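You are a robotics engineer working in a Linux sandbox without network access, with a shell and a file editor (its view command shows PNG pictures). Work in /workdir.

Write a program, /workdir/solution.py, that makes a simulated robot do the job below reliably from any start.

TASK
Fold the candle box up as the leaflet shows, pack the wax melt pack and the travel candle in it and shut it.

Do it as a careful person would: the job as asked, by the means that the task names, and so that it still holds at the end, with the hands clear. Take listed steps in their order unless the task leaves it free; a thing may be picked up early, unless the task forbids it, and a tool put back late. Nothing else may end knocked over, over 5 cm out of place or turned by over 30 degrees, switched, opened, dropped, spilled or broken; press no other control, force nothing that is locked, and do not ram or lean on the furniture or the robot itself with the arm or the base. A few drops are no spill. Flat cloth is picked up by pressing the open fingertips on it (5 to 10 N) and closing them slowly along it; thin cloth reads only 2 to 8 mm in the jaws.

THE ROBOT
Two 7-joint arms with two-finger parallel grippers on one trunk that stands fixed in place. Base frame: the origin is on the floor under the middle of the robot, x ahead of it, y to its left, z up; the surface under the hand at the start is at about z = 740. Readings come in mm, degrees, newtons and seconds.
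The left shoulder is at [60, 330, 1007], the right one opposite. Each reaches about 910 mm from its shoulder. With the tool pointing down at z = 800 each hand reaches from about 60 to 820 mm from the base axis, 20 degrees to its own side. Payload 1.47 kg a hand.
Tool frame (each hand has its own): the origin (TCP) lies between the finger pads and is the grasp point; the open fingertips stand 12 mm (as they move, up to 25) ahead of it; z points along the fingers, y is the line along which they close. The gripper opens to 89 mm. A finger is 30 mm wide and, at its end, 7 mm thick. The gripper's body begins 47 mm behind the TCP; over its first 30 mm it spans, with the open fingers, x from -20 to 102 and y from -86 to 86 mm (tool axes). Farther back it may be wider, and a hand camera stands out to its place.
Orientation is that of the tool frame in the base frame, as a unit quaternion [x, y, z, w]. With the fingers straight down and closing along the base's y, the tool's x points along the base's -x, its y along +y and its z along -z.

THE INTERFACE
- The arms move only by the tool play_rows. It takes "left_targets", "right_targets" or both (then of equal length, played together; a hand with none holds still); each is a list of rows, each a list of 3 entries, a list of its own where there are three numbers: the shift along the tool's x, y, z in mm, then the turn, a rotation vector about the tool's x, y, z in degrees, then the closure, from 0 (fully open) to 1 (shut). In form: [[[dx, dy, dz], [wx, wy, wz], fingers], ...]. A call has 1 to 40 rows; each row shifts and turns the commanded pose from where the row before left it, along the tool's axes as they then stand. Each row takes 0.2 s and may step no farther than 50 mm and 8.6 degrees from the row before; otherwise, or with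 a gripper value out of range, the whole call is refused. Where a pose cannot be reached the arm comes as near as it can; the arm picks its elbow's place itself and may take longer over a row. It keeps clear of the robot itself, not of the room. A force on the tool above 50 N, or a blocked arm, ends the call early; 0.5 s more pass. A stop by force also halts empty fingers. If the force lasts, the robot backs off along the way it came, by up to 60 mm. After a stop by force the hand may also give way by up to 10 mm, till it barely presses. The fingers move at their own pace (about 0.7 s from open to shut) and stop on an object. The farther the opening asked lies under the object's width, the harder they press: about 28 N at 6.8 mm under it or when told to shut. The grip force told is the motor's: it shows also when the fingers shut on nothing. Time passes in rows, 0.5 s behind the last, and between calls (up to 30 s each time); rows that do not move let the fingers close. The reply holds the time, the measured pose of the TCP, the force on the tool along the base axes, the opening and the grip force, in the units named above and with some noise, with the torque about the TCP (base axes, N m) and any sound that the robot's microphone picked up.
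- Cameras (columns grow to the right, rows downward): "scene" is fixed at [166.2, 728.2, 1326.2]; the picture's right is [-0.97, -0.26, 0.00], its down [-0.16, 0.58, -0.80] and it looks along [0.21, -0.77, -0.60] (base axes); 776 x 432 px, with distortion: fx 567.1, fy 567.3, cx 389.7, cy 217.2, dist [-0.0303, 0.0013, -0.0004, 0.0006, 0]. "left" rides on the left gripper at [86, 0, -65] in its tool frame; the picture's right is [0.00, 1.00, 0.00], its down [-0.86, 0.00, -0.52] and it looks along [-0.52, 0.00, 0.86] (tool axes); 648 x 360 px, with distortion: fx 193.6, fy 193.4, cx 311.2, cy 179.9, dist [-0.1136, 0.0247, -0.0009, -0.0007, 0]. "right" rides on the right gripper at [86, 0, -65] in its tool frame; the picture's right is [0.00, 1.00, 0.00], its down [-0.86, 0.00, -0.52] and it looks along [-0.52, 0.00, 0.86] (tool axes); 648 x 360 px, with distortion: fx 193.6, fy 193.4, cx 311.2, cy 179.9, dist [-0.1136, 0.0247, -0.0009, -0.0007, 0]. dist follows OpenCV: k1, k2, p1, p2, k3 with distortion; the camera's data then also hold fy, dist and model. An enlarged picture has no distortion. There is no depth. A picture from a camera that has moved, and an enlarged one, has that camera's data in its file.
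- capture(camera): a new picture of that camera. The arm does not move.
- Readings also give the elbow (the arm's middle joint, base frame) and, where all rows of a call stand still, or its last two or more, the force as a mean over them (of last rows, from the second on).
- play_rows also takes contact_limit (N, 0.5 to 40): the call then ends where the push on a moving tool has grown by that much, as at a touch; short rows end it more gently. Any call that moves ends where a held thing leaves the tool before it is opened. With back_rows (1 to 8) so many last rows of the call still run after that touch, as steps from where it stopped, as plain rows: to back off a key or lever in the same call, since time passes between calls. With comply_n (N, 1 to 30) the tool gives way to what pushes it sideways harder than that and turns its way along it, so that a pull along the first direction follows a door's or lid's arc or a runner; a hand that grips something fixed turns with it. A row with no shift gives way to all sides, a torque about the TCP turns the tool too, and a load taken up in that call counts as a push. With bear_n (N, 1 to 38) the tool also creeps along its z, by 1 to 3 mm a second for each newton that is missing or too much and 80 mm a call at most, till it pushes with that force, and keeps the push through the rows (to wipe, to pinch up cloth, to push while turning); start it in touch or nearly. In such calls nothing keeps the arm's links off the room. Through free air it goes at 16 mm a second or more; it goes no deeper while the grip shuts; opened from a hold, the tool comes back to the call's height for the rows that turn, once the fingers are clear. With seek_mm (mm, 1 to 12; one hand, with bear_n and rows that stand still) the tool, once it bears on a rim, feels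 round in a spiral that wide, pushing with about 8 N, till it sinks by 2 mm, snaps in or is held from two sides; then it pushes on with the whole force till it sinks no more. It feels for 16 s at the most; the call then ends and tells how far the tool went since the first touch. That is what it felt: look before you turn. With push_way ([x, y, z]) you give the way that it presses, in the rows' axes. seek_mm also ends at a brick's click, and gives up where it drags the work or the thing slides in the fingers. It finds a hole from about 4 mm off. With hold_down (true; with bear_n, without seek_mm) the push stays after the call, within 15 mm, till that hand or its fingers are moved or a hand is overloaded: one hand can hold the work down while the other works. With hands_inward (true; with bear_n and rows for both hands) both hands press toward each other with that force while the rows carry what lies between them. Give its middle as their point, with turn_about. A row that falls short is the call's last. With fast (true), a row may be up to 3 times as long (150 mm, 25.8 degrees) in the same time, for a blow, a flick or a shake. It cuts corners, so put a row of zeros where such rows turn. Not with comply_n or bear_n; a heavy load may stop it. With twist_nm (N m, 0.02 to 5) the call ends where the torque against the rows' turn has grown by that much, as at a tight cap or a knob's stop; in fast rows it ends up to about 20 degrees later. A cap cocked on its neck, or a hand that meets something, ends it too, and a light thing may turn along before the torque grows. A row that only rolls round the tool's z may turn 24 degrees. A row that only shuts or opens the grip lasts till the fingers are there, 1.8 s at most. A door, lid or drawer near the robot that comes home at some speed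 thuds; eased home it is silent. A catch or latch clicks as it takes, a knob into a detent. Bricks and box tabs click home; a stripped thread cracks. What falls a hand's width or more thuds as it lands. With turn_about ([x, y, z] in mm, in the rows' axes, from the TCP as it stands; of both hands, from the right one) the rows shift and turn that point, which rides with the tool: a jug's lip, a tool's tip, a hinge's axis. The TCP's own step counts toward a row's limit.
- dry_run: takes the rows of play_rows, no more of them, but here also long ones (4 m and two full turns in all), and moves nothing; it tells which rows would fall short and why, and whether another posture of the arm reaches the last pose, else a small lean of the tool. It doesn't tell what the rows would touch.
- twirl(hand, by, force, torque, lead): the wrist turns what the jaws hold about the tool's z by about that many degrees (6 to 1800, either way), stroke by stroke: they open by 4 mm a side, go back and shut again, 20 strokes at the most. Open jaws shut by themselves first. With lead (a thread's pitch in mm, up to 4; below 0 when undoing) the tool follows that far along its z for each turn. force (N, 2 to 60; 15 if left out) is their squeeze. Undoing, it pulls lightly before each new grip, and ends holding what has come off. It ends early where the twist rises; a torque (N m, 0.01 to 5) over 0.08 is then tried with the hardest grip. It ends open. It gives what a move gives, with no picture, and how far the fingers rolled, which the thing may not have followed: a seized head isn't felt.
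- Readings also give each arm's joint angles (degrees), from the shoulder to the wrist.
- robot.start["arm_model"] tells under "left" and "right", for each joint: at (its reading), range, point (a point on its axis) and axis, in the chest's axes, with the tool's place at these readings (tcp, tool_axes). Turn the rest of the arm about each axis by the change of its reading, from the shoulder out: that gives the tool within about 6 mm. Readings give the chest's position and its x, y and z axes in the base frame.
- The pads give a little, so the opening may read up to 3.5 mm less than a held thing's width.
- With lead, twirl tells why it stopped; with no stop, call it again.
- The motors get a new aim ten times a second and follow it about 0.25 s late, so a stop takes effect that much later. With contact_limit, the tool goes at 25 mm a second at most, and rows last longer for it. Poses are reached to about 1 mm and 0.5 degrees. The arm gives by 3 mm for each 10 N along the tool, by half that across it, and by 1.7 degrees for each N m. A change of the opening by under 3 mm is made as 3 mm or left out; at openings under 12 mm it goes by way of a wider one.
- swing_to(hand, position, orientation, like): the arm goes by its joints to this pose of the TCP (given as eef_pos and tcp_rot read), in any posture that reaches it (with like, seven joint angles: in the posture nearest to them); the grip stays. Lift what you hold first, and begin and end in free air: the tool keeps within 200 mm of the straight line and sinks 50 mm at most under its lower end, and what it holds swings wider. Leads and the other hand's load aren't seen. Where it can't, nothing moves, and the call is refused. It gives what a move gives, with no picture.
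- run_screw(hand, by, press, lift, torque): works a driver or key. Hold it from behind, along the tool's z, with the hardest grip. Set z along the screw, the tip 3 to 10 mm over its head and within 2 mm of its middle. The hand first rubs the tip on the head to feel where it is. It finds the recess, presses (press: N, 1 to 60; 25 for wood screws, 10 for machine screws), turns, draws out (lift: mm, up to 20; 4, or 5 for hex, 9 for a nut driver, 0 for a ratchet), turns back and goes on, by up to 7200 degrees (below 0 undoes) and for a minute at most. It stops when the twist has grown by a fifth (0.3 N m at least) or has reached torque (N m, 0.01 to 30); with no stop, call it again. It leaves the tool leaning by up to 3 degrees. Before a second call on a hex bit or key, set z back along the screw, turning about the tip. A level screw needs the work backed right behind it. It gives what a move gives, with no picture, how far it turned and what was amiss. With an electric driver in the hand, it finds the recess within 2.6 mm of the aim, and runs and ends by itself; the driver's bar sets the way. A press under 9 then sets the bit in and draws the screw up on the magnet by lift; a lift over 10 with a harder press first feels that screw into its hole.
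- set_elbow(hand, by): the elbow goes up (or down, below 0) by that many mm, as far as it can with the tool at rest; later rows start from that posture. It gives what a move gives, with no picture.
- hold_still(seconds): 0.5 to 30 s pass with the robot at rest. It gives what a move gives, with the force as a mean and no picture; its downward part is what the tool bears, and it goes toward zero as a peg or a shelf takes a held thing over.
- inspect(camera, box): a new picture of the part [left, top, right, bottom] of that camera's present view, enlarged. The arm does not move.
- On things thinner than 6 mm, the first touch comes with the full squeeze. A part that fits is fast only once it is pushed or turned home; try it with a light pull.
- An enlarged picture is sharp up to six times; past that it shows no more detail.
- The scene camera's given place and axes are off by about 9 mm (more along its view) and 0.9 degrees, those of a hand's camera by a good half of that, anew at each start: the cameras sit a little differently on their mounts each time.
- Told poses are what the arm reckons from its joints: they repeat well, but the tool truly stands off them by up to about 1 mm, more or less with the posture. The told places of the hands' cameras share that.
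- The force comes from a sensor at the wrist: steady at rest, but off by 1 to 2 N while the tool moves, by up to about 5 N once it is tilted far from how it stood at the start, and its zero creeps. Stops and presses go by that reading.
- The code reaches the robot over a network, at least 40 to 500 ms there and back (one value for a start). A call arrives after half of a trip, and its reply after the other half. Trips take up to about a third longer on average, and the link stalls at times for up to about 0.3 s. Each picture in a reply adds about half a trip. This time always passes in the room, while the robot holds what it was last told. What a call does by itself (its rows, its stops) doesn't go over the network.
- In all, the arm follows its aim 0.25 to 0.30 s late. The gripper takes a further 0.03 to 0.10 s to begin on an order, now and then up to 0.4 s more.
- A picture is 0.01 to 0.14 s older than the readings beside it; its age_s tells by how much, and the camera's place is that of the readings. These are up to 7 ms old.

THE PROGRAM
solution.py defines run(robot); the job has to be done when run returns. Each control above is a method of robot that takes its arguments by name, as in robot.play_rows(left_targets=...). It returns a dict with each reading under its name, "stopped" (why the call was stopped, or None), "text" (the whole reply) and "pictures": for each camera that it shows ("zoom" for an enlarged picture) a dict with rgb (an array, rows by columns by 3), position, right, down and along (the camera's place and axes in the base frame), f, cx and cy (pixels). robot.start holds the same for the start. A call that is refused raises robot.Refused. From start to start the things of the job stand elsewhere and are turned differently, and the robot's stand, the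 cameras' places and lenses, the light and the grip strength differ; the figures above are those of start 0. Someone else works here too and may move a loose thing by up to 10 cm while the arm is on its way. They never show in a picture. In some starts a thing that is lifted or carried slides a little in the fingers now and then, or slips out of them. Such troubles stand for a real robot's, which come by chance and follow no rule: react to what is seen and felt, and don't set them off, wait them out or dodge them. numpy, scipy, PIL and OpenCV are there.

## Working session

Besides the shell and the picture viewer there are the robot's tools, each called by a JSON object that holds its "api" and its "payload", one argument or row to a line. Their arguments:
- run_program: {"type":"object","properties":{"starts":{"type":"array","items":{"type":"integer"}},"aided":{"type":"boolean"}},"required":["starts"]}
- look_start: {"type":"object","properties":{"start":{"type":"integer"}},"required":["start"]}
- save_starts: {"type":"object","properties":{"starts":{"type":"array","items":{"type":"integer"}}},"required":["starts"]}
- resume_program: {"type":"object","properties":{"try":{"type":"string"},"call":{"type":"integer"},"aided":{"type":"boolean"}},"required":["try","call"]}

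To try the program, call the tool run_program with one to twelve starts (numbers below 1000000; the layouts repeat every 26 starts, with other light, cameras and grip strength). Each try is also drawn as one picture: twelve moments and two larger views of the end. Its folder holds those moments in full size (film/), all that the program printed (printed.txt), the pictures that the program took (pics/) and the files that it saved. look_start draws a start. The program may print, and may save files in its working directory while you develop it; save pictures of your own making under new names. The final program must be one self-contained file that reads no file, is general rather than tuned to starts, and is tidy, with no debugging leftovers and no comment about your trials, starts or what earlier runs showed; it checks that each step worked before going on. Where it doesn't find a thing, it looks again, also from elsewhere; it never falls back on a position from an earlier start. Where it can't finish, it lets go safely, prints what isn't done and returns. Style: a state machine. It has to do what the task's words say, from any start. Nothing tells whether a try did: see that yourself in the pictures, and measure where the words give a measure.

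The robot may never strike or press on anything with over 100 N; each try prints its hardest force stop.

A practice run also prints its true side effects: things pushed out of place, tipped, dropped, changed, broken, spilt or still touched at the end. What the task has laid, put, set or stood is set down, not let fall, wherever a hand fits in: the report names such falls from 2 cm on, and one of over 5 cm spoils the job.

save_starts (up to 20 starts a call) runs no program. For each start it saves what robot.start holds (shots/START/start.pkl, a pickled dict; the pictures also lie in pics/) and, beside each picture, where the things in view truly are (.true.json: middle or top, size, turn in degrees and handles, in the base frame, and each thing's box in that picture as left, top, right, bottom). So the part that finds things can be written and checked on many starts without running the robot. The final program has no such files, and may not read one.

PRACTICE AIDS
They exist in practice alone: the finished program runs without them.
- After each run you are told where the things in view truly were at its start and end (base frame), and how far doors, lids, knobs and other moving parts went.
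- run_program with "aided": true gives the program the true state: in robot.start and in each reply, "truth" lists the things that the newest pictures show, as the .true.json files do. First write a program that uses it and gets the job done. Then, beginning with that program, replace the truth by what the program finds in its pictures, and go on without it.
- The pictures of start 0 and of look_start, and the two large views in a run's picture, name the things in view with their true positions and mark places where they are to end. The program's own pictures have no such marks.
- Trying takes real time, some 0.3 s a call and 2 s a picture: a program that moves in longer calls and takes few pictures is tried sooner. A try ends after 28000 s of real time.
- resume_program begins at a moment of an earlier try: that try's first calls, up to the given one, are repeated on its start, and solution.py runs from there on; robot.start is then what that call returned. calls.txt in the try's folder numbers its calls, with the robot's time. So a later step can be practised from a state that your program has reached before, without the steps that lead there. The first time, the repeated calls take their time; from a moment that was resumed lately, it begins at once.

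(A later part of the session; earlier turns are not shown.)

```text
truly, parts that move: candle box left lid wing turns from 90 (shut) to 0 (open) degrees: 0 at the start, 0 to 95 on the way, 86.9 at the end; candle box left back ear turns from 90 (shut) to 0 (open) degrees: 0 at the start, 0 to 142.4 on the way, 89.2 at the end; candle box right front ear turns from 90 (shut) to 0 (open) degrees: -0 at the start, -0 to 143 on the way, 89.5 at the end; candle box lid turns from 90 (shut) to 0 (open) degrees: -0 at the start, -3.4 to 93.9 on the way, 93.9 at the end; candle box lid flap turns from 90 (shut) to 0 (open) degrees: 0 at the start, -0.2 to 108 on the way, 85.4 at the end; candle box back wall turns from 90 (shut) to 0 (open) degrees: -0 at the start, -1 to 90.7 on the way, 86.8 at the end; candle box inner wall turns from 90 (shut) to 0 (open) degrees: 0 at the start, 0 to 120.9 on the way, 93.2 at the end; candle box wall top turns from 90 (shut) to 0 (open) degrees: 0 at the start, -0.1 to 87.5 on the way, 85.7 at the end
pack_wax: the wax melt pack slipped out.
The box is folded, packed and shut.

start 241: the program ran to its end; ended at 790 s after 388 calls; force stops 0; side effects: none; picture: runs/086_start241/film.png
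truly, at the start (base frame, mm): candle box middle [319.0, 143.0, 741.0], turned -166.0 degrees; wax melt pack middle [522.0, -33.0, 752.0], turned 166.0 degrees; candle box inside top [319.0, 141.0, 743.0], turned -166.0 degrees; travel candle middle [517.0, 216.0, 754.0], turned -112.0 degrees; candle box left lid wing middle [436.0, 3.0, 741.0], turned to 0.0 degrees (shut 90.0, open 0.0); box leaflet middle [691.0, 42.0, 873.0], turned -92.0 degrees; candle box left front ear middle [383.0, 247.0, 741.0], turned to -0.0 degrees (shut 90.0, open 0.0); candle box lid middle [359.0, -14.0, 741.0], turned to -0.0 degrees (shut 90.0, open 0.0); candle box lid flap middle [378.0, -86.0, 741.0], turned to 0.0 degrees (shut 90.0, open 0.0); candle box inner wall middle [287.0, 268.0, 741.0], turned to 0.0 degrees (shut 90.0, open 0.0); yellow t-shirt middle [340.0, 436.0, 768.0], its own corners (two of the hem, then the upper outer ends) [[277.0, 454.0, 742.0], [306.0, 367.0, 742.0], [336.0, 340.0, 741.0], [296.0, 518.0, 741.0]], the middle of its top edge [440.0, 415.0, 742.0], 20% lying open; candle box left back ear middle [425.0, 85.0, 741.0], turned to 0.0 degrees (shut 90.0, open 0.0); candle box wall top middle [292.0, 246.0, 741.0], turned to 0.0 degrees (shut 90.0, open 0.0); candle box front wall middle [298.0, 224.0, 741.0], turned to -0.0 degrees (shut 90.0, open 0.0); candle box left side middle [405.0, 165.0, 741.0], turned to -0.0 degrees (shut 90.0, open 0.0); candle box back wall middle [340.0, 62.0, 741.0], turned to -0.0 degrees (shut 90.0, open 0.0)
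truly, at the end (base frame, mm): candle box middle [467.0, 113.0, 741.0], turned 180.0 degrees; candle box inside top [467.0, 111.0, 743.0], turned 180.0 degrees; candle box wall top middle [467.0, 174.0, 781.0], turned to 85.7 degrees (shut 90.0, open 0.0); candle box lid flap middle [467.0, 165.0, 764.0], turned to 85.9 degrees (shut 90.0, open 0.0); candle box inner wall middle [467.0, 170.0, 762.0], turned to 93.2 degrees (shut 90.0, open 0.0); candle box front wall middle [467.0, 177.0, 761.0], turned to 89.2 degrees (shut 90.0, open 0.0); candle box lid middle [467.0, 106.0, 780.0], turned to 93.5 degrees (shut 90.0, open 0.0); candle box right lid wing middle [402.0, 108.0, 766.0], turned to 86.9 degrees (shut 90.0, open 0.0); candle box right side middle [398.0, 113.0, 761.0], turned to 89.0 degrees (shut 90.0, open 0.0); candle box left lid wing middle [533.0, 108.0, 766.0], turned to 86.9 degrees (shut 90.0, open 0.0); candle box left side middle [537.0, 112.0, 761.0], turned to 89.0 degrees (shut 90.0, open 0.0); candle box back wall middle [467.0, 47.0, 761.0], turned to 87.1 degrees (shut 90.0, open 0.0); candle box left back ear middle [514.0, 51.0, 761.0], turned to 89.2 degrees (shut 90.0, open 0.0); box leaflet middle [691.0, 42.0, 873.0], turned -92.0 degrees; yellow t-shirt middle [340.0, 436.0, 768.0], its own corners (two of the hem, then the upper outer ends) [[277.0, 454.0, 742.0], [306.0, 367.0, 742.0], [336.0, 340.0, 741.0], [296.0, 518.0, 741.0]], the middle of its top edge [440.0, 415.0, 742.0], 21% lying open; folded yellow t-shirt middle [620.0, 427.0, 771.0], turned -89.0 degrees
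truly, parts that move: candle box left lid wing turns from 90 (shut) to 0 (open) degrees: 0 at the start, -0.5 to 94.8 on the way, 86.9 at the end; candle box left front ear turns from 90 (shut) to 0 (open) degrees: -0 at the start, -0.3 to 141.1 on the way, 89.5 at the end; candle box lid turns from 90 (shut) to 0 (open) degrees: -0 at the start, -1.6 to 93.5 on the way, 93.5 at the end; candle box lid flap turns from 90 (shut) to 0 (open) degrees: 0 at the start, 0 to 109.7 on the way, 85.9 at the end; candle box inner wall turns from 90 (shut) to 0 (open) degrees: 0 at the start, 0 to 121.1 on the way, 93.2 at the end; candle box left back ear turns from 90 (shut) to 0 (open) degrees: 0 at the start, 0 to 142.4 on the way, 89.2 at the end; candle box wall top turns from 90 (shut) to 0 (open) degrees: 0 at the start, -0.1 to 87.4 on the way, 85.7 at the end; candle box front wall turns from 90 (shut) to 0 (open) degrees: -0 at the start, -1.1 to 91.6 on the way, 89.2 at the end
pack_candle: the travel candle is not to be seen in the box.
The box is folded, packed and shut.

start 242: the program ran to its end; ended at 671 s after 337 calls; force stops 0; side effects: none; picture: runs/086_start242/film.png
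truly, at the start (base frame, mm): candle box middle [436.0, -4.0, 741.0], turned 170.0 degrees; wax melt pack middle [610.0, -216.0, 752.0], turned 137.0 degrees; candle box inside top [436.0, -6.0, 743.0], turned 170.0 degrees; travel candle middle [617.0, 73.0, 754.0], turned -82.0 degrees; candle box inner wall middle [459.0, 123.0, 741.0], turned to 0.0 degrees (shut 90.0, open 0.0); candle box wall top middle [455.0, 101.0, 741.0], turned to 0.0 degrees (shut 90.0, open 0.0); candle box front wall middle [451.0, 78.0, 741.0], turned to -0.0 degrees (shut 90.0, open 0.0); yellow t-shirt middle [440.0, 286.0, 768.0], its own corners (two of the hem, then the upper outer ends) [[377.0, 304.0, 742.0], [406.0, 217.0, 742.0], [436.0, 190.0, 741.0], [396.0, 368.0, 741.0]], the middle of its top edge [540.0, 265.0, 742.0], 20% lying open; candle box right front ear middle [364.0, 95.0, 741.0], turned to -0.0 degrees (shut 90.0, open 0.0); candle box left front ear middle [538.0, 63.0, 741.0], turned to -0.0 degrees (shut 90.0, open 0.0); candle box lid flap middle [393.0, -237.0, 741.0], turned to 0.0 degrees (shut 90.0, open 0.0); candle box right side middle [349.0, 12.0, 741.0], turned to 0.0 degrees (shut 90.0, open 0.0); towel middle [469.0, -411.0, 759.0], its own corners [[376.0, -414.0, 741.0], [459.0, -455.0, 741.0], [593.0, -432.0, 741.0], [540.0, -406.0, 772.0]], 20% lying open; candle box left lid wing middle [484.0, -181.0, 741.0], turned to 0.0 degrees (shut 90.0, open 0.0); candle box lid middle [407.0, -164.0, 741.0], turned to -0.0 degrees (shut 90.0, open 0.0); candle box left side middle [523.0, -20.0, 741.0], turned to -0.0 degrees (shut 90.0, open 0.0)
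truly, at the end (base frame, mm): candle box middle [487.0, -37.0, 741.0], turned -179.0 degrees; candle box inside top [487.0, -39.0, 743.0], turned -179.0 degrees; candle box wall top middle [486.0, 24.0, 781.0], turned to 85.5 degrees (shut 90.0, open 0.0); candle box lid flap middle [486.0, 16.0, 764.0], turned to 85.2 degrees (shut 90.0, open 0.0); candle box inner wall middle [486.0, 20.0, 762.0], turned to 93.5 degrees (shut 90.0, open 0.0); candle box front wall middle [486.0, 28.0, 761.0], turned to 89.2 degrees (shut 90.0, open 0.0); candle box lid middle [487.0, -44.0, 780.0], turned to 94.1 degrees (shut 90.0, open 0.0); candle box right lid wing middle [422.0, -43.0, 765.0], turned to 86.9 degrees (shut 90.0, open 0.0); candle box right side middle [418.0, -38.0, 761.0], turned to 89.1 degrees (shut 90.0, open 0.0); candle box left lid wing middle [553.0, -40.0, 765.0], turned to 86.9 degrees (shut 90.0, open 0.0); candle box left side middle [557.0, -35.0, 761.0], turned to 89.1 degrees (shut 90.0, open 0.0); candle box back wall middle [489.0, -102.0, 761.0], turned to 86.8 degrees (shut 90.0, open 0.0); candle box left back ear middle [536.0, -97.0, 761.0], turned to 89.2 degrees (shut 90.0, open 0.0); box leaflet middle [777.0, -98.0, 873.0], turned -88.0 degrees; yellow t-shirt middle [440.0, 286.0, 768.0], its own corners (two of the hem, then the upper outer ends) [[377.0, 304.0, 742.0], [406.0, 217.0, 742.0], [436.0, 190.0, 741.0], [396.0, 368.0, 741.0]], the middle of its top edge [540.0, 265.0, 742.0], 20% lying open; towel middle [469.0, -411.0, 759.0], its own corners [[376.0, -414.0, 741.0], [459.0, -455.0, 741.0], [593.0, -432.0, 741.0], [540.0, -406.0, 772.0]], 20% lying open
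truly, parts that move: candle box inner wall turns from 90 (shut) to 0 (open) degrees: 0 at the start, 0 to 121 on the way, 93.5 at the end; candle box wall top turns from 90 (shut) to 0 (open) degrees: 0 at the start, -0.1 to 87.2 on the way, 85.5 at the end; candle box front wall turns from 90 (shut) to 0 (open) degrees: -0 at the start, -0.2 to 91.6 on the way, 89.2 at the end; candle box right front ear turns from 90 (shut) to 0 (open) degrees: -0 at the start, -0 to 142.5 on the way, 89.5 at the end; candle box left front ear turns from 90 (shut) to 0 (open) degrees: -0 at the start, -0.3 to 142.3 on the way, 89.5 at the end; candle box lid flap turns from 90 (shut) to 0 (open) degrees: 0 at the start, -0.2 to 108.5 on the way, 85.2 at the end; candle box right side turns from 90 (shut) to 0 (open) degrees: 0 at the start, 0 to 126.5 on the way, 89.1 at the end; candle box left lid wing turns from 90 (shut) to 0 (open) degrees: 0 at the start, -0.5 to 95.1 on the way, 86.9 at the end
The box is folded, packed and shut.

start 243: the program ran to its end; ended at 743 s after 382 calls; force stops 0; side effects: none; picture: runs/086_start243/film.png
truly, at the start (base frame, mm): candle box middle [362.0, -7.0, 741.0], turned 165.0 degrees; wax melt pack middle [560.0, -187.0, 752.0], turned 152.0 degrees; candle box inside top [361.0, -8.0, 743.0], turned 165.0 degrees; travel candle middle [579.0, 110.0, 754.0], turned -65.0 degrees; towel middle [419.0, -361.0, 759.0], its own corners [[326.0, -364.0, 741.0], [409.0, -405.0, 741.0], [543.0, -382.0, 741.0], [490.0, -356.0, 772.0]], 20% lying open; candle box left lid wing middle [397.0, -186.0, 741.0], turned to 0.0 degrees (shut 90.0, open 0.0); candle box left back ear middle [426.0, -109.0, 741.0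], turned to 0.0 degrees (shut 90.0, open 0.0); candle box inner wall middle [394.0, 118.0, 741.0], turned to 0.0 degrees (shut 90.0, open 0.0); candle box wall top middle [388.0, 96.0, 741.0], turned to 0.0 degrees (shut 90.0, open 0.0); candle box left front ear middle [469.0, 53.0, 741.0], turned to -0.0 degrees (shut 90.0, open 0.0); candle box front wall middle [383.0, 74.0, 741.0], turned to -0.0 degrees (shut 90.0, open 0.0); candle box lid flap middle [302.0, -235.0, 741.0], turned to 0.0 degrees (shut 90.0, open 0.0); candle box lid middle [321.0, -164.0, 741.0], turned to 0.0 degrees (shut 90.0, open 0.0); candle box right front ear middle [297.0, 98.0, 741.0], turned to -0.0 degrees (shut 90.0, open 0.0); candle box left side middle [447.0, -29.0, 741.0], turned to -0.0 degrees (shut 90.0, open 0.0); candle box back wall middle [341.0, -88.0, 741.0], turned to -0.0 degrees (shut 90.0, open 0.0)
truly, at the end (base frame, mm): candle box middle [487.0, 9.0, 741.0], turned 180.0 degrees; candle box inside top [487.0, 7.0, 743.0], turned 180.0 degrees; candle box wall top middle [487.0, 70.0, 781.0], turned to 85.0 degrees (shut 90.0, open 0.0); candle box lid flap middle [487.0, 62.0, 763.0], turned to 85.2 degrees (shut 90.0, open 0.0); candle box inner wall middle [487.0, 66.0, 762.0], turned to 93.9 degrees (shut 90.0, open 0.0); candle box front wall middle [487.0, 73.0, 761.0], turned to 89.2 degrees (shut 90.0, open 0.0); candle box lid middle [487.0, 2.0, 779.0], turned to 94.2 degrees (shut 90.0, open 0.0); candle box right lid wing middle [422.0, 4.0, 765.0], turned to 87.0 degrees (shut 90.0, open 0.0); candle box right side middle [418.0, 9.0, 761.0], turned to 89.2 degrees (shut 90.0, open 0.0); candle box left lid wing middle [553.0, 4.0, 765.0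], turned to 86.9 degrees (shut 90.0, open 0.0); candle box left side middle [557.0, 9.0, 761.0], turned to 89.2 degrees (shut 90.0, open 0.0); candle box back wall middle [487.0, -56.0, 761.0], turned to 86.9 degrees (shut 90.0, open 0.0); box leaflet middle [745.0, -69.0, 873.0], turned -88.0 degrees; yellow t-shirt middle [390.0, 336.0, 768.0], its own corners (two of the hem, then the upper outer ends) [[327.0, 354.0, 742.0], [356.0, 267.0, 742.0], [386.0, 240.0, 741.0], [346.0, 418.0, 741.0]], the middle of its top edge [490.0, 315.0, 742.0], 20% lying open; towel middle [419.0, -361.0, 759.0], its own corners [[326.0, -364.0, 741.0], [409.0, -405.0, 741.0], [543.0, -382.0, 741.0], [490.0, -356.0, 772.0]], 20% lying open; folded yellow t-shirt middle [670.0, 328.0, 771.0], turned -89.0 degrees
truly, parts that move: candle box left lid wing turns from 90 (shut) to 0 (open) degrees: 0 at the start, -0.5 to 95.1 on the way, 86.9 at the end; candle box left back ear turns from 90 (shut) to 0 (open) degrees: 0 at the start, -0.3 to 141.9 on the way, 89 at the end; candle box inner wall turns from 90 (shut) to 0 (open) degrees: 0 at the start, 0 to 120.6 on the way, 93.9 at the end; candle box wall top turns from 90 (shut) to 0 (open) degrees: 0 at the start, -0.1 to 86.8 on the way, 85 at the end; candle box left front ear turns from 90 (shut) to 0 (open) degrees: -0 at the start, -0.5 to 141.3 on the way, 89.5 at the end; candle box front wall turns from 90 (shut) to 0 (open) degrees: -0 at the start, -1.2 to 91.7 on the way, 89.2 at the end; candle box lid flap turns from 90 (shut) to 0 (open) degrees: 0 at the start, -0.3 to 109.5 on the way, 85.2 at the end; candle box lid turns from 90 (shut) to 0 (open) degrees: 0 at the start, -1.6 to 94.2 on the way, 94.2 at the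 end
pack_candle: the travel candle is not to be seen in the box.
The box is folded, packed and shut.

start 244: the program ran to its end; ended at 750 s after 346 calls; force stops 0; side effects: none; picture: runs/086_start244/film.png
truly, at the start (base frame, mm): candle box middle [365.0, 159.0, 741.0], turned -149.0 degrees; wax melt pack middle [567.0, -112.0, 752.0], turned 60.0 degrees; candle box inside top [366.0, 157.0, 743.0], turned -149.0 degrees; travel candle middle [575.0, 211.0, 754.0], turned -109.0 degrees; candle box lid flap middle [486.0, -44.0, 741.0], turned to 0.0 degrees (shut 90.0, open 0.0); candle box right lid wing middle [382.0, -23.0, 741.0], turned to 0.0 degrees (shut 90.0, open 0.0); candle box lid middle [448.0, 20.0, 741.0], turned to -0.0 degrees (shut 90.0, open 0.0); yellow t-shirt middle [390.0, 436.0, 768.0], its own corners (two of the hem, then the upper outer ends) [[327.0, 454.0, 742.0], [356.0, 367.0, 742.0], [386.0, 340.0, 741.0], [346.0, 518.0, 741.0]], the middle of its top edge [490.0, 415.0, 742.0], 20% lying open; candle box left lid wing middle [517.0, 58.0, 741.0], turned to 0.0 degrees (shut 90.0, open 0.0); towel middle [419.0, -261.0, 759.0], its own corners [[326.0, -264.0, 741.0], [409.0, -305.0, 741.0], [543.0, -282.0, 741.0], [490.0, -256.0, 772.0]], 20% lying open; candle box back wall middle [408.0, 87.0, 741.0], turned to -0.0 degrees (shut 90.0, open 0.0); candle box right back ear middle [332.0, 42.0, 741.0], turned to 0.0 degrees (shut 90.0, open 0.0); candle box left front ear middle [397.0, 277.0, 741.0], turned to -0.0 degrees (shut 90.0, open 0.0); candle box left back ear middle [483.0, 133.0, 741.0], turned to 0.0 degrees (shut 90.0, open 0.0); candle box left side middle [441.0, 205.0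, 741.0], turned to -0.0 degrees (shut 90.0, open 0.0); folded yellow t-shirt middle [670.0, 428.0, 771.0], turned -89.0 degrees
truly, at the end (base frame, mm): candle box middle [485.0, 108.0, 741.0], turned -180.0 degrees; candle box inside top [485.0, 107.0, 743.0], turned -180.0 degrees; candle box wall top middle [485.0, 170.0, 781.0], turned to 85.7 degrees (shut 90.0, open 0.0); candle box lid flap middle [485.0, 161.0, 763.0], turned to 85.1 degrees (shut 90.0, open 0.0); candle box inner wall middle [485.0, 166.0, 762.0], turned to 93.2 degrees (shut 90.0, open 0.0); candle box front wall middle [485.0, 173.0, 761.0], turned to 89.2 degrees (shut 90.0, open 0.0); candle box lid middle [485.0, 101.0, 779.0], turned to 94.2 degrees (shut 90.0, open 0.0); candle box right lid wing middle [420.0, 103.0, 765.0], turned to 87.0 degrees (shut 90.0, open 0.0); candle box right side middle [416.0, 108.0, 761.0], turned to 89.2 degrees (shut 90.0, open 0.0); candle box left lid wing middle [551.0, 104.0, 765.0], turned to 86.9 degrees (shut 90.0, open 0.0); candle box left side middle [555.0, 109.0, 761.0], turned to 89.2 degrees (shut 90.0, open 0.0); candle box back wall middle [486.0, 43.0, 761.0], turned to 86.8 degrees (shut 90.0, open 0.0); candle box left back ear middle [533.0, 48.0, 761.0], turned to 89.2 degrees (shut 90.0, open 0.0); box leaflet middle [741.0, 33.0, 873.0], turned -90.0 degrees; yellow t-shirt middle [390.0, 436.0, 768.0], its own corners (two of the hem, then the upper outer ends) [[327.0, 454.0, 742.0], [356.0, 367.0, 742.0], [386.0, 340.0, 741.0], [346.0, 518.0, 741.0]], the middle of its top edge [490.0, 415.0, 742.0], 20% lying open; towel middle [419.0, -261.0, 759.0], its own corners [[326.0, -264.0, 741.0], [409.0, -305.0, 741.0], [543.0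, -282.0, 741.0], [490.0, -256.0, 772.0]], 20% lying open
truly, parts that move: candle box lid flap turns from 90 (shut) to 0 (open) degrees: 0 at the start, 0 to 109.4 on the way, 85.1 at the end; candle box right lid wing turns from 90 (shut) to 0 (open) degrees: 0 at the start, 0 to 97.5 on the way, 87 at the end; candle box lid turns from 90 (shut) to 0 (open) degrees: -0 at the start, -2.3 to 94.2 on the way, 94.2 at the end; candle box left lid wing turns from 90 (shut) to 0 (open) degrees: 0 at the start, -0.1 to 94.9 on the way, 86.9 at the end; candle box back wall turns from 90 (shut) to 0 (open) degrees: -0 at the start, -0.5 to 90.7 on the way, 86.8 at the end; candle box right back ear turns from 90 (shut) to 0 (open) degrees: 0 at the start, 0 to 141.9 on the way, 89.2 at the end; candle box left front ear turns from 90 (shut) to 0 (open) degrees: -0 at the start, -0.2 to 140.7 on the way, 89.5 at the end; candle box left back ear turns from 90 (shut) to 0 (open) degrees: 0 at the start, 0 to 142.4 on the way, 89.2 at the end
The box is folded, packed and shut.

start 245: the program ran to its end; ended at 638 s after 334 calls; force stops 0; side effects: none; picture: runs/086_start245/film.png
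truly, at the start (base frame, mm): candle box middle [427.0, 67.0, 741.0], turned -176.0 degrees; wax melt pack middle [583.0, -179.0, 752.0], turned -92.0 degrees; candle box inside top [427.0, 66.0, 743.0], turned -176.0 degrees; travel candle middle [569.0, 169.0, 754.0], turned -93.0 degrees; candle box lid middle [437.0, -95.0, 741.0], turned to -0.0 degrees (shut 90.0, open 0.0); candle box lid flap middle [442.0, -168.0, 741.0], turned to 0.0 degrees (shut 90.0, open 0.0); candle box left lid wing middle [516.0, -92.0, 741.0], turned to 0.0 degrees (shut 90.0, open 0.0); candle box right lid wing middle [359.0, -102.0, 741.0], turned to 0.0 degrees (shut 90.0, open 0.0); candle box back wall middle [432.0, -16.0, 741.0], turned to -0.0 degrees (shut 90.0, open 0.0); candle box left back ear middle [520.0, -10.0, 741.0], turned to 0.0 degrees (shut 90.0, open 0.0); candle box right back ear middle [344.0, -21.0, 741.0], turned to 0.0 degrees (shut 90.0, open 0.0); towel middle [419.0, -311.0, 759.0], its own corners [[325.0, -314.0, 741.0], [409.0, -355.0, 741.0], [543.0, -332.0, 741.0], [490.0, -306.0, 772.0]], 20% lying open; candle box left side middle [515.0, 73.0, 741.0], turned to -0.0 degrees (shut 90.0, open 0.0); candle box right side middle [338.0, 62.0, 741.0], turned to 0.0 degrees (shut 90.0, open 0.0); candle box inner wall middle [418.0, 196.0, 741.0], turned to 0.0 degrees (shut 90.0, open 0.0); candle box wall top middle [420.0, 174.0, 741.0], turned to 0.0 degrees (shut 90.0, open 0.0)
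truly, at the end (base frame, mm): candle box middle [486.0, 62.0, 741.0], turned -180.0 degrees; candle box inside top [486.0, 61.0, 743.0], turned -180.0 degrees; candle box wall top middle [486.0, 124.0, 781.0], turned to 86.1 degrees (shut 90.0, open 0.0); candle box lid flap middle [486.0, 115.0, 764.0], turned to 85.7 degrees (shut 90.0, open 0.0); candle box inner wall middle [486.0, 120.0, 762.0], turned to 92.9 degrees (shut 90.0, open 0.0); candle box front wall middle [486.0, 127.0, 761.0], turned to 89.2 degrees (shut 90.0, open 0.0); candle box lid middle [486.0, 55.0, 780.0], turned to 93.6 degrees (shut 90.0, open 0.0); candle box right lid wing middle [421.0, 58.0, 766.0], turned to 86.9 degrees (shut 90.0, open 0.0); candle box right side middle [416.0, 62.0, 761.0], turned to 89.0 degrees (shut 90.0, open 0.0); candle box left lid wing middle [551.0, 58.0, 766.0], turned to 86.9 degrees (shut 90.0, open 0.0); candle box left side middle [555.0, 63.0, 761.0], turned to 89.0 degrees (shut 90.0, open 0.0); candle box back wall middle [486.0, -3.0, 761.0], turned to 86.9 degrees (shut 90.0, open 0.0); candle box left back ear middle [533.0, 2.0, 761.0], turned to 89.3 degrees (shut 90.0, open 0.0); box leaflet middle [745.0, -3.0, 873.0], turned -90.0 degrees; yellow t-shirt middle [390.0, 386.0, 768.0], its own corners (two of the hem, then the upper outer ends) [[327.0, 404.0, 742.0], [356.0, 317.0, 742.0], [386.0, 290.0, 741.0], [346.0, 468.0, 741.0]], the middle of its top edge [490.0, 365.0, 742.0], 20% lying open; towel middle [419.0, -311.0, 759.0], its own corners [[325.0, -314.0, 741.0], [409.0, -355.0, 741.0], [543.0, -332.0, 741.0], [490.0, -306.0, 772.0]], 20% lying open
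truly, parts that move: candle box lid turns from 90 (shut) to 0 (open) degrees: -0 at the start, -1.2 to 93.6 on the way, 93.6 at the end; candle box lid flap turns from 90 (shut) to 0 (open) degrees: 0 at the start, -0.1 to 108.9 on the way, 85.7 at the end; candle box left lid wing turns from 90 (shut) to 0 (open) degrees: 0 at the start, -0.6 to 95.1 on the way, 86.9 at the end; candle box right lid wing turns from 90 (shut) to 0 (open) degrees: 0 at the start, 0 to 100.6 on the way, 86.9 at the end; candle box back wall turns from 90 (shut) to 0 (open) degrees: -0 at the start, -0.9 to 90.7 on the way, 86.9 at the end; candle box left back ear turns from 90 (shut) to 0 (open) degrees: 0 at the start, -0.3 to 141.5 on the way, 89.3 at the end; candle box right back ear turns from 90 (shut) to 0 (open) degrees: 0 at the start, 0 to 142.8 on the way, 89.3 at the end; candle box left side turns from 90 (shut) to 0 (open) degrees: -0 at the start, -0 to 125 on the way, 89 at the end
The box is folded, packed and shut.

start 246: the program ran to its end; ended at 722 s after 341 calls; force stops 0; side effects: none; picture: runs/086_start246/film.png
truly, at the start (base frame, mm): candle box middle [350.0, 173.0, 741.0], turned -172.0 degrees; wax melt pack middle [539.0, -82.0, 752.0], turned 172.0 degrees; candle box inside top [351.0, 171.0, 743.0], turned -172.0 degrees; travel candle middle [520.0, 174.0, 754.0], turned -124.0 degrees; yellow t-shirt middle [340.0, 436.0, 768.0], its own corners (two of the hem, then the upper outer ends) [[277.0, 454.0, 742.0], [306.0, 367.0, 742.0], [336.0, 340.0, 741.0], [296.0, 518.0, 741.0]], the middle of its top edge [440.0, 415.0, 742.0], 20% lying open; candle box lid flap middle [384.0, -61.0, 741.0], turned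 to 0.0 degrees (shut 90.0, open 0.0); candle box left lid wing middle [452.0, 21.0, 741.0], turned to 0.0 degrees (shut 90.0, open 0.0); candle box lid middle [374.0, 13.0, 741.0], turned to 0.0 degrees (shut 90.0, open 0.0); folded yellow t-shirt middle [620.0, 428.0, 771.0], turned -89.0 degrees; candle box left front ear middle [426.0, 270.0, 741.0], turned to -0.0 degrees (shut 90.0, open 0.0); candle box inner wall middle [332.0, 301.0, 741.0], turned to 0.0 degrees (shut 90.0, open 0.0); candle box wall top middle [335.0, 279.0, 741.0], turned to 0.0 degrees (shut 90.0, open 0.0); candle box left back ear middle [450.0, 104.0, 741.0], turned to 0.0 degrees (shut 90.0, open 0.0); candle box right lid wing middle [296.0, -1.0, 741.0], turned to 0.0 degrees (shut 90.0, open 0.0); folded yellow t-shirt middle [630.0, 432.0, 750.0], turned -91.0 degrees; candle box back wall middle [362.0, 90.0, 741.0], turned to -0.0 degrees (shut 90.0, open 0.0)
truly, at the end (base frame, mm): candle box middle [458.0, 108.0, 741.0], turned -179.0 degrees; candle box inside top [458.0, 106.0, 743.0], turned -179.0 degrees; candle box wall top middle [458.0, 169.0, 781.0], turned to 85.4 degrees (shut 90.0, open 0.0); candle box lid flap middle [458.0, 161.0, 763.0], turned to 84.9 degrees (shut 90.0, open 0.0); candle box inner wall middle [458.0, 165.0, 762.0], turned to 93.5 degrees (shut 90.0, open 0.0); candle box front wall middle [458.0, 172.0, 761.0], turned to 89.2 degrees (shut 90.0, open 0.0); candle box lid middle [459.0, 101.0, 779.0], turned to 94.4 degrees (shut 90.0, open 0.0); candle box right lid wing middle [393.0, 102.0, 765.0], turned to 87.0 degrees (shut 90.0, open 0.0); candle box right side middle [389.0, 107.0, 761.0], turned to 89.2 degrees (shut 90.0, open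 0.0); candle box left lid wing middle [524.0, 104.0, 765.0], turned to 87.0 degrees (shut 90.0, open 0.0); candle box left side middle [528.0, 109.0, 761.0], turned to 89.2 degrees (shut 90.0, open 0.0); candle box back wall middle [459.0, 43.0, 761.0], turned to 86.8 degrees (shut 90.0, open 0.0); candle box left back ear middle [506.0, 48.0, 761.0], turned to 89.2 degrees (shut 90.0, open 0.0); box leaflet middle [697.0, 63.0, 873.0], turned -89.0 degrees; yellow t-shirt middle [340.0, 436.0, 768.0], its own corners (two of the hem, then the upper outer ends) [[277.0, 454.0, 742.0], [306.0, 367.0, 742.0], [336.0, 341.0, 741.0], [296.0, 518.0, 741.0]], the middle of its top edge [440.0, 415.0, 742.0], 21% lying open; folded yellow t-shirt middle [620.0, 428.0, 771.0], turned -89.0 degrees
truly, parts that move: candle box lid flap turns from 90 (shut) to 0 (open) degrees: 0 at the start, -0.2 to 108 on the way, 84.9 at the end; candle box left lid wing turns from 90 (shut) to 0 (open) degrees: 0 at the start, -0.6 to 95.6 on the way, 87 at the end; candle box lid turns from 90 (shut) to 0 (open) degrees: 0 at the start, -1.5 to 94.4 on the way, 94.4 at the end; candle box left front ear turns from 90 (shut) to 0 (open) degrees: -0 at the start, -0.3 to 140.7 on the way, 89.5 at the end; candle box inner wall turns from 90 (shut) to 0 (open) degrees: 0 at the start, 0 to 121.2 on the way, 93.5 at the end; candle box wall top turns from 90 (shut) to 0 (open) degrees: 0 at the start, -0.1 to 86.7 on the way, 85.4 at the end; candle box left back ear turns from 90 (shut) to 0 (open) degrees: 0 at the start, -0.7 to 141.8 on the way, 89.2 at the end; candle box right lid wing turns from 90 (shut) to 0 (open) degrees: 0 at the start, -0.3 to 95.9 on the way, 87 at the end
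The box is folded, packed and shut.

start 249: the program ran to its end; ended at 750 s after 388 calls; force stops 0; side effects: none; picture: runs/086_start249/film.png
truly, at the start (base frame, mm): candle box middle [452.0, 96.0, 742.0], turned 164.0 degrees; wax melt pack middle [588.0, -181.0, 752.0], turned -165.0 degrees; candle box inside top [451.0, 95.0, 744.0], turned 164.0 degrees; travel candle middle [629.0, 148.0, 754.0], turned -57.0 degrees; yellow t-shirt middle [440.0, 336.0, 768.0], its own corners (two of the hem, then the upper outer ends) [[377.0, 354.0, 742.0], [406.0, 267.0, 742.0], [436.0, 240.0, 741.0], [396.0, 418.0, 741.0]], the middle of its top edge [540.0, 315.0, 742.0], 21% lying open; candle box inner wall middle [488.0, 221.0, 743.0], turned to 0.0 degrees (shut 90.0, open 0.0); candle box wall top middle [481.0, 199.0, 743.0], turned to 0.0 degrees (shut 90.0, open 0.0); candle box front wall middle [475.0, 177.0, 743.0], turned to 0.0 degrees (shut 90.0, open 0.0); candle box right front ear middle [390.0, 203.0, 743.0], turned to -0.0 degrees (shut 90.0, open 0.0); candle box left front ear middle [560.0, 154.0, 743.0], turned to -0.0 degrees (shut 90.0, open 0.0); candle box right side middle [367.0, 121.0, 742.0], turned to -0.0 degrees (shut 90.0, open 0.0); candle box left side middle [537.0, 72.0, 742.0], turned to -0.0 degrees (shut 90.0, open 0.0); candle box lid middle [407.0, -59.0, 742.0], turned to 0.2 degrees (shut 90.0, open 0.0); folded yellow t-shirt middle [720.0, 327.0, 771.0], turned -89.0 degrees; candle box lid flap middle [387.0, -131.0, 742.0], turned to 0.0 degrees (shut 90.0, open 0.0); candle box back wall middle [429.0, 16.0, 742.0], turned to 0.2 degrees (shut 90.0, open 0.0)
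truly, at the end (base frame, mm): candle box middle [483.0, 20.0, 741.0], turned -179.0 degrees; candle box inside top [484.0, 19.0, 743.0], turned -179.0 degrees; candle box wall top middle [482.0, 82.0, 781.0], turned to 85.5 degrees (shut 90.0, open 0.0); candle box lid flap middle [482.0, 73.0, 763.0], turned to 85.2 degrees (shut 90.0, open 0.0); candle box inner wall middle [482.0, 78.0, 762.0], turned to 93.4 degrees (shut 90.0, open 0.0); candle box front wall middle [482.0, 85.0, 761.0], turned to 89.2 degrees (shut 90.0, open 0.0); candle box lid middle [484.0, 13.0, 779.0], turned to 94.1 degrees (shut 90.0, open 0.0); candle box right side middle [414.0, 19.0, 761.0], turned to 89.1 degrees (shut 90.0, open 0.0); candle box left lid wing middle [549.0, 17.0, 765.0], turned to 86.9 degrees (shut 90.0, open 0.0); candle box left side middle [553.0, 22.0, 761.0], turned to 89.1 degrees (shut 90.0, open 0.0); candle box back wall middle [485.0, -45.0, 761.0], turned to 86.8 degrees (shut 90.0, open 0.0); candle box left back ear middle [532.0, -40.0, 761.0], turned to 89.2 degrees (shut 90.0, open 0.0); box leaflet middle [800.0, -36.0, 873.0], turned -90.0 degrees; yellow t-shirt middle [440.0, 329.0, 764.0], its own corners (two of the hem, then the upper outer ends) [[375.0, 352.0, 742.0], [412.0, 261.0, 742.0], [430.0, 228.0, 741.0], [396.0, 418.0, 741.0]], the middle of its top edge [542.0, 315.0, 742.0], 21% lying open; towel middle [469.0, -361.0, 759.0], its own corners [[375.0, -364.0, 741.0], [459.0, -405.0, 741.0], [593.0, -382.0, 741.0], [540.0, -356.0, 772.0]], 20% lying open; folded yellow t-shirt middle [720.0, 327.0, 771.0], turned -89.0 degrees
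truly, parts that move: candle box inner wall turns from 90 (shut) to 0 (open) degrees: 0 at the start, -0.2 to 120.9 on the way, 93.4 at the end; candle box wall top turns from 90 (shut) to 0 (open) degrees: 0 at the start, -0.1 to 87.3 on the way, 85.5 at the end; candle box front wall turns from 90 (shut) to 0 (open) degrees: 0 at the start, -0.1 to 91.7 on the way, 89.2 at the end; candle box right front ear turns from 90 (shut) to 0 (open) degrees: -0 at the start, -0.7 to 143 on the way, 89.5 at the end; candle box left front ear turns from 90 (shut) to 0 (open) degrees: -0 at the start, -0 to 141.5 on the way, 89.5 at the end; candle box right side turns from 90 (shut) to 0 (open) degrees: -0 at the start, -0 to 124.5 on the way, 89.1 at the end; candle box left side turns from 90 (shut) to 0 (open) degrees: -0 at the start, -0 to 126.1 on the way, 89.1 at the end; candle box lid turns from 90 (shut) to 0 (open) degrees: 0.2 at the start, -1.1 to 94.1 on the way, 94.1 at the end
free_blank: the cloth did not come off the blank.
The box is folded, packed and shut.
```

```bash
cd /workdir; ls; cat runs/086_start233/calls.txt | head -40; cat runs/086_start233/printed.txt
```

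```text
__pycache__
dev
pics
runs
shots
solution.py
src
start0
1 5.2 s play_rows
2 6.3 s play_rows
3 7.4 s play_rows
4 7.5 s capture
5 7.8 s capture
6 9.7 s play_rows
7 10.8 s play_rows
8 11.9 s play_rows
9 12.1 s capture
10 12.3 s capture
11 14.3 s play_rows
12 15.5 s play_rows
13 16.6 s play_rows
14 16.7 s capture
15 17.0 s capture
16 18.9 s play_rows
17 19.9 s play_rows
18 21.1 s play_rows
survey: stopped in row 19 (right hand): the arm was blocked (forearm on something outside); the commanded pose is now the measured one.
survey: stopped in row 2 (right hand): the arm was blocked; the commanded pose is now the measured one.
survey: stopped in row 3 (right hand): the arm was blocked (forearm on something outside); the commanded pose is now the measured one.
survey: stopped in row 2 (right hand): the arm was blocked; the commanded pose is now the measured one.
Not done: survey and the steps after it.
```

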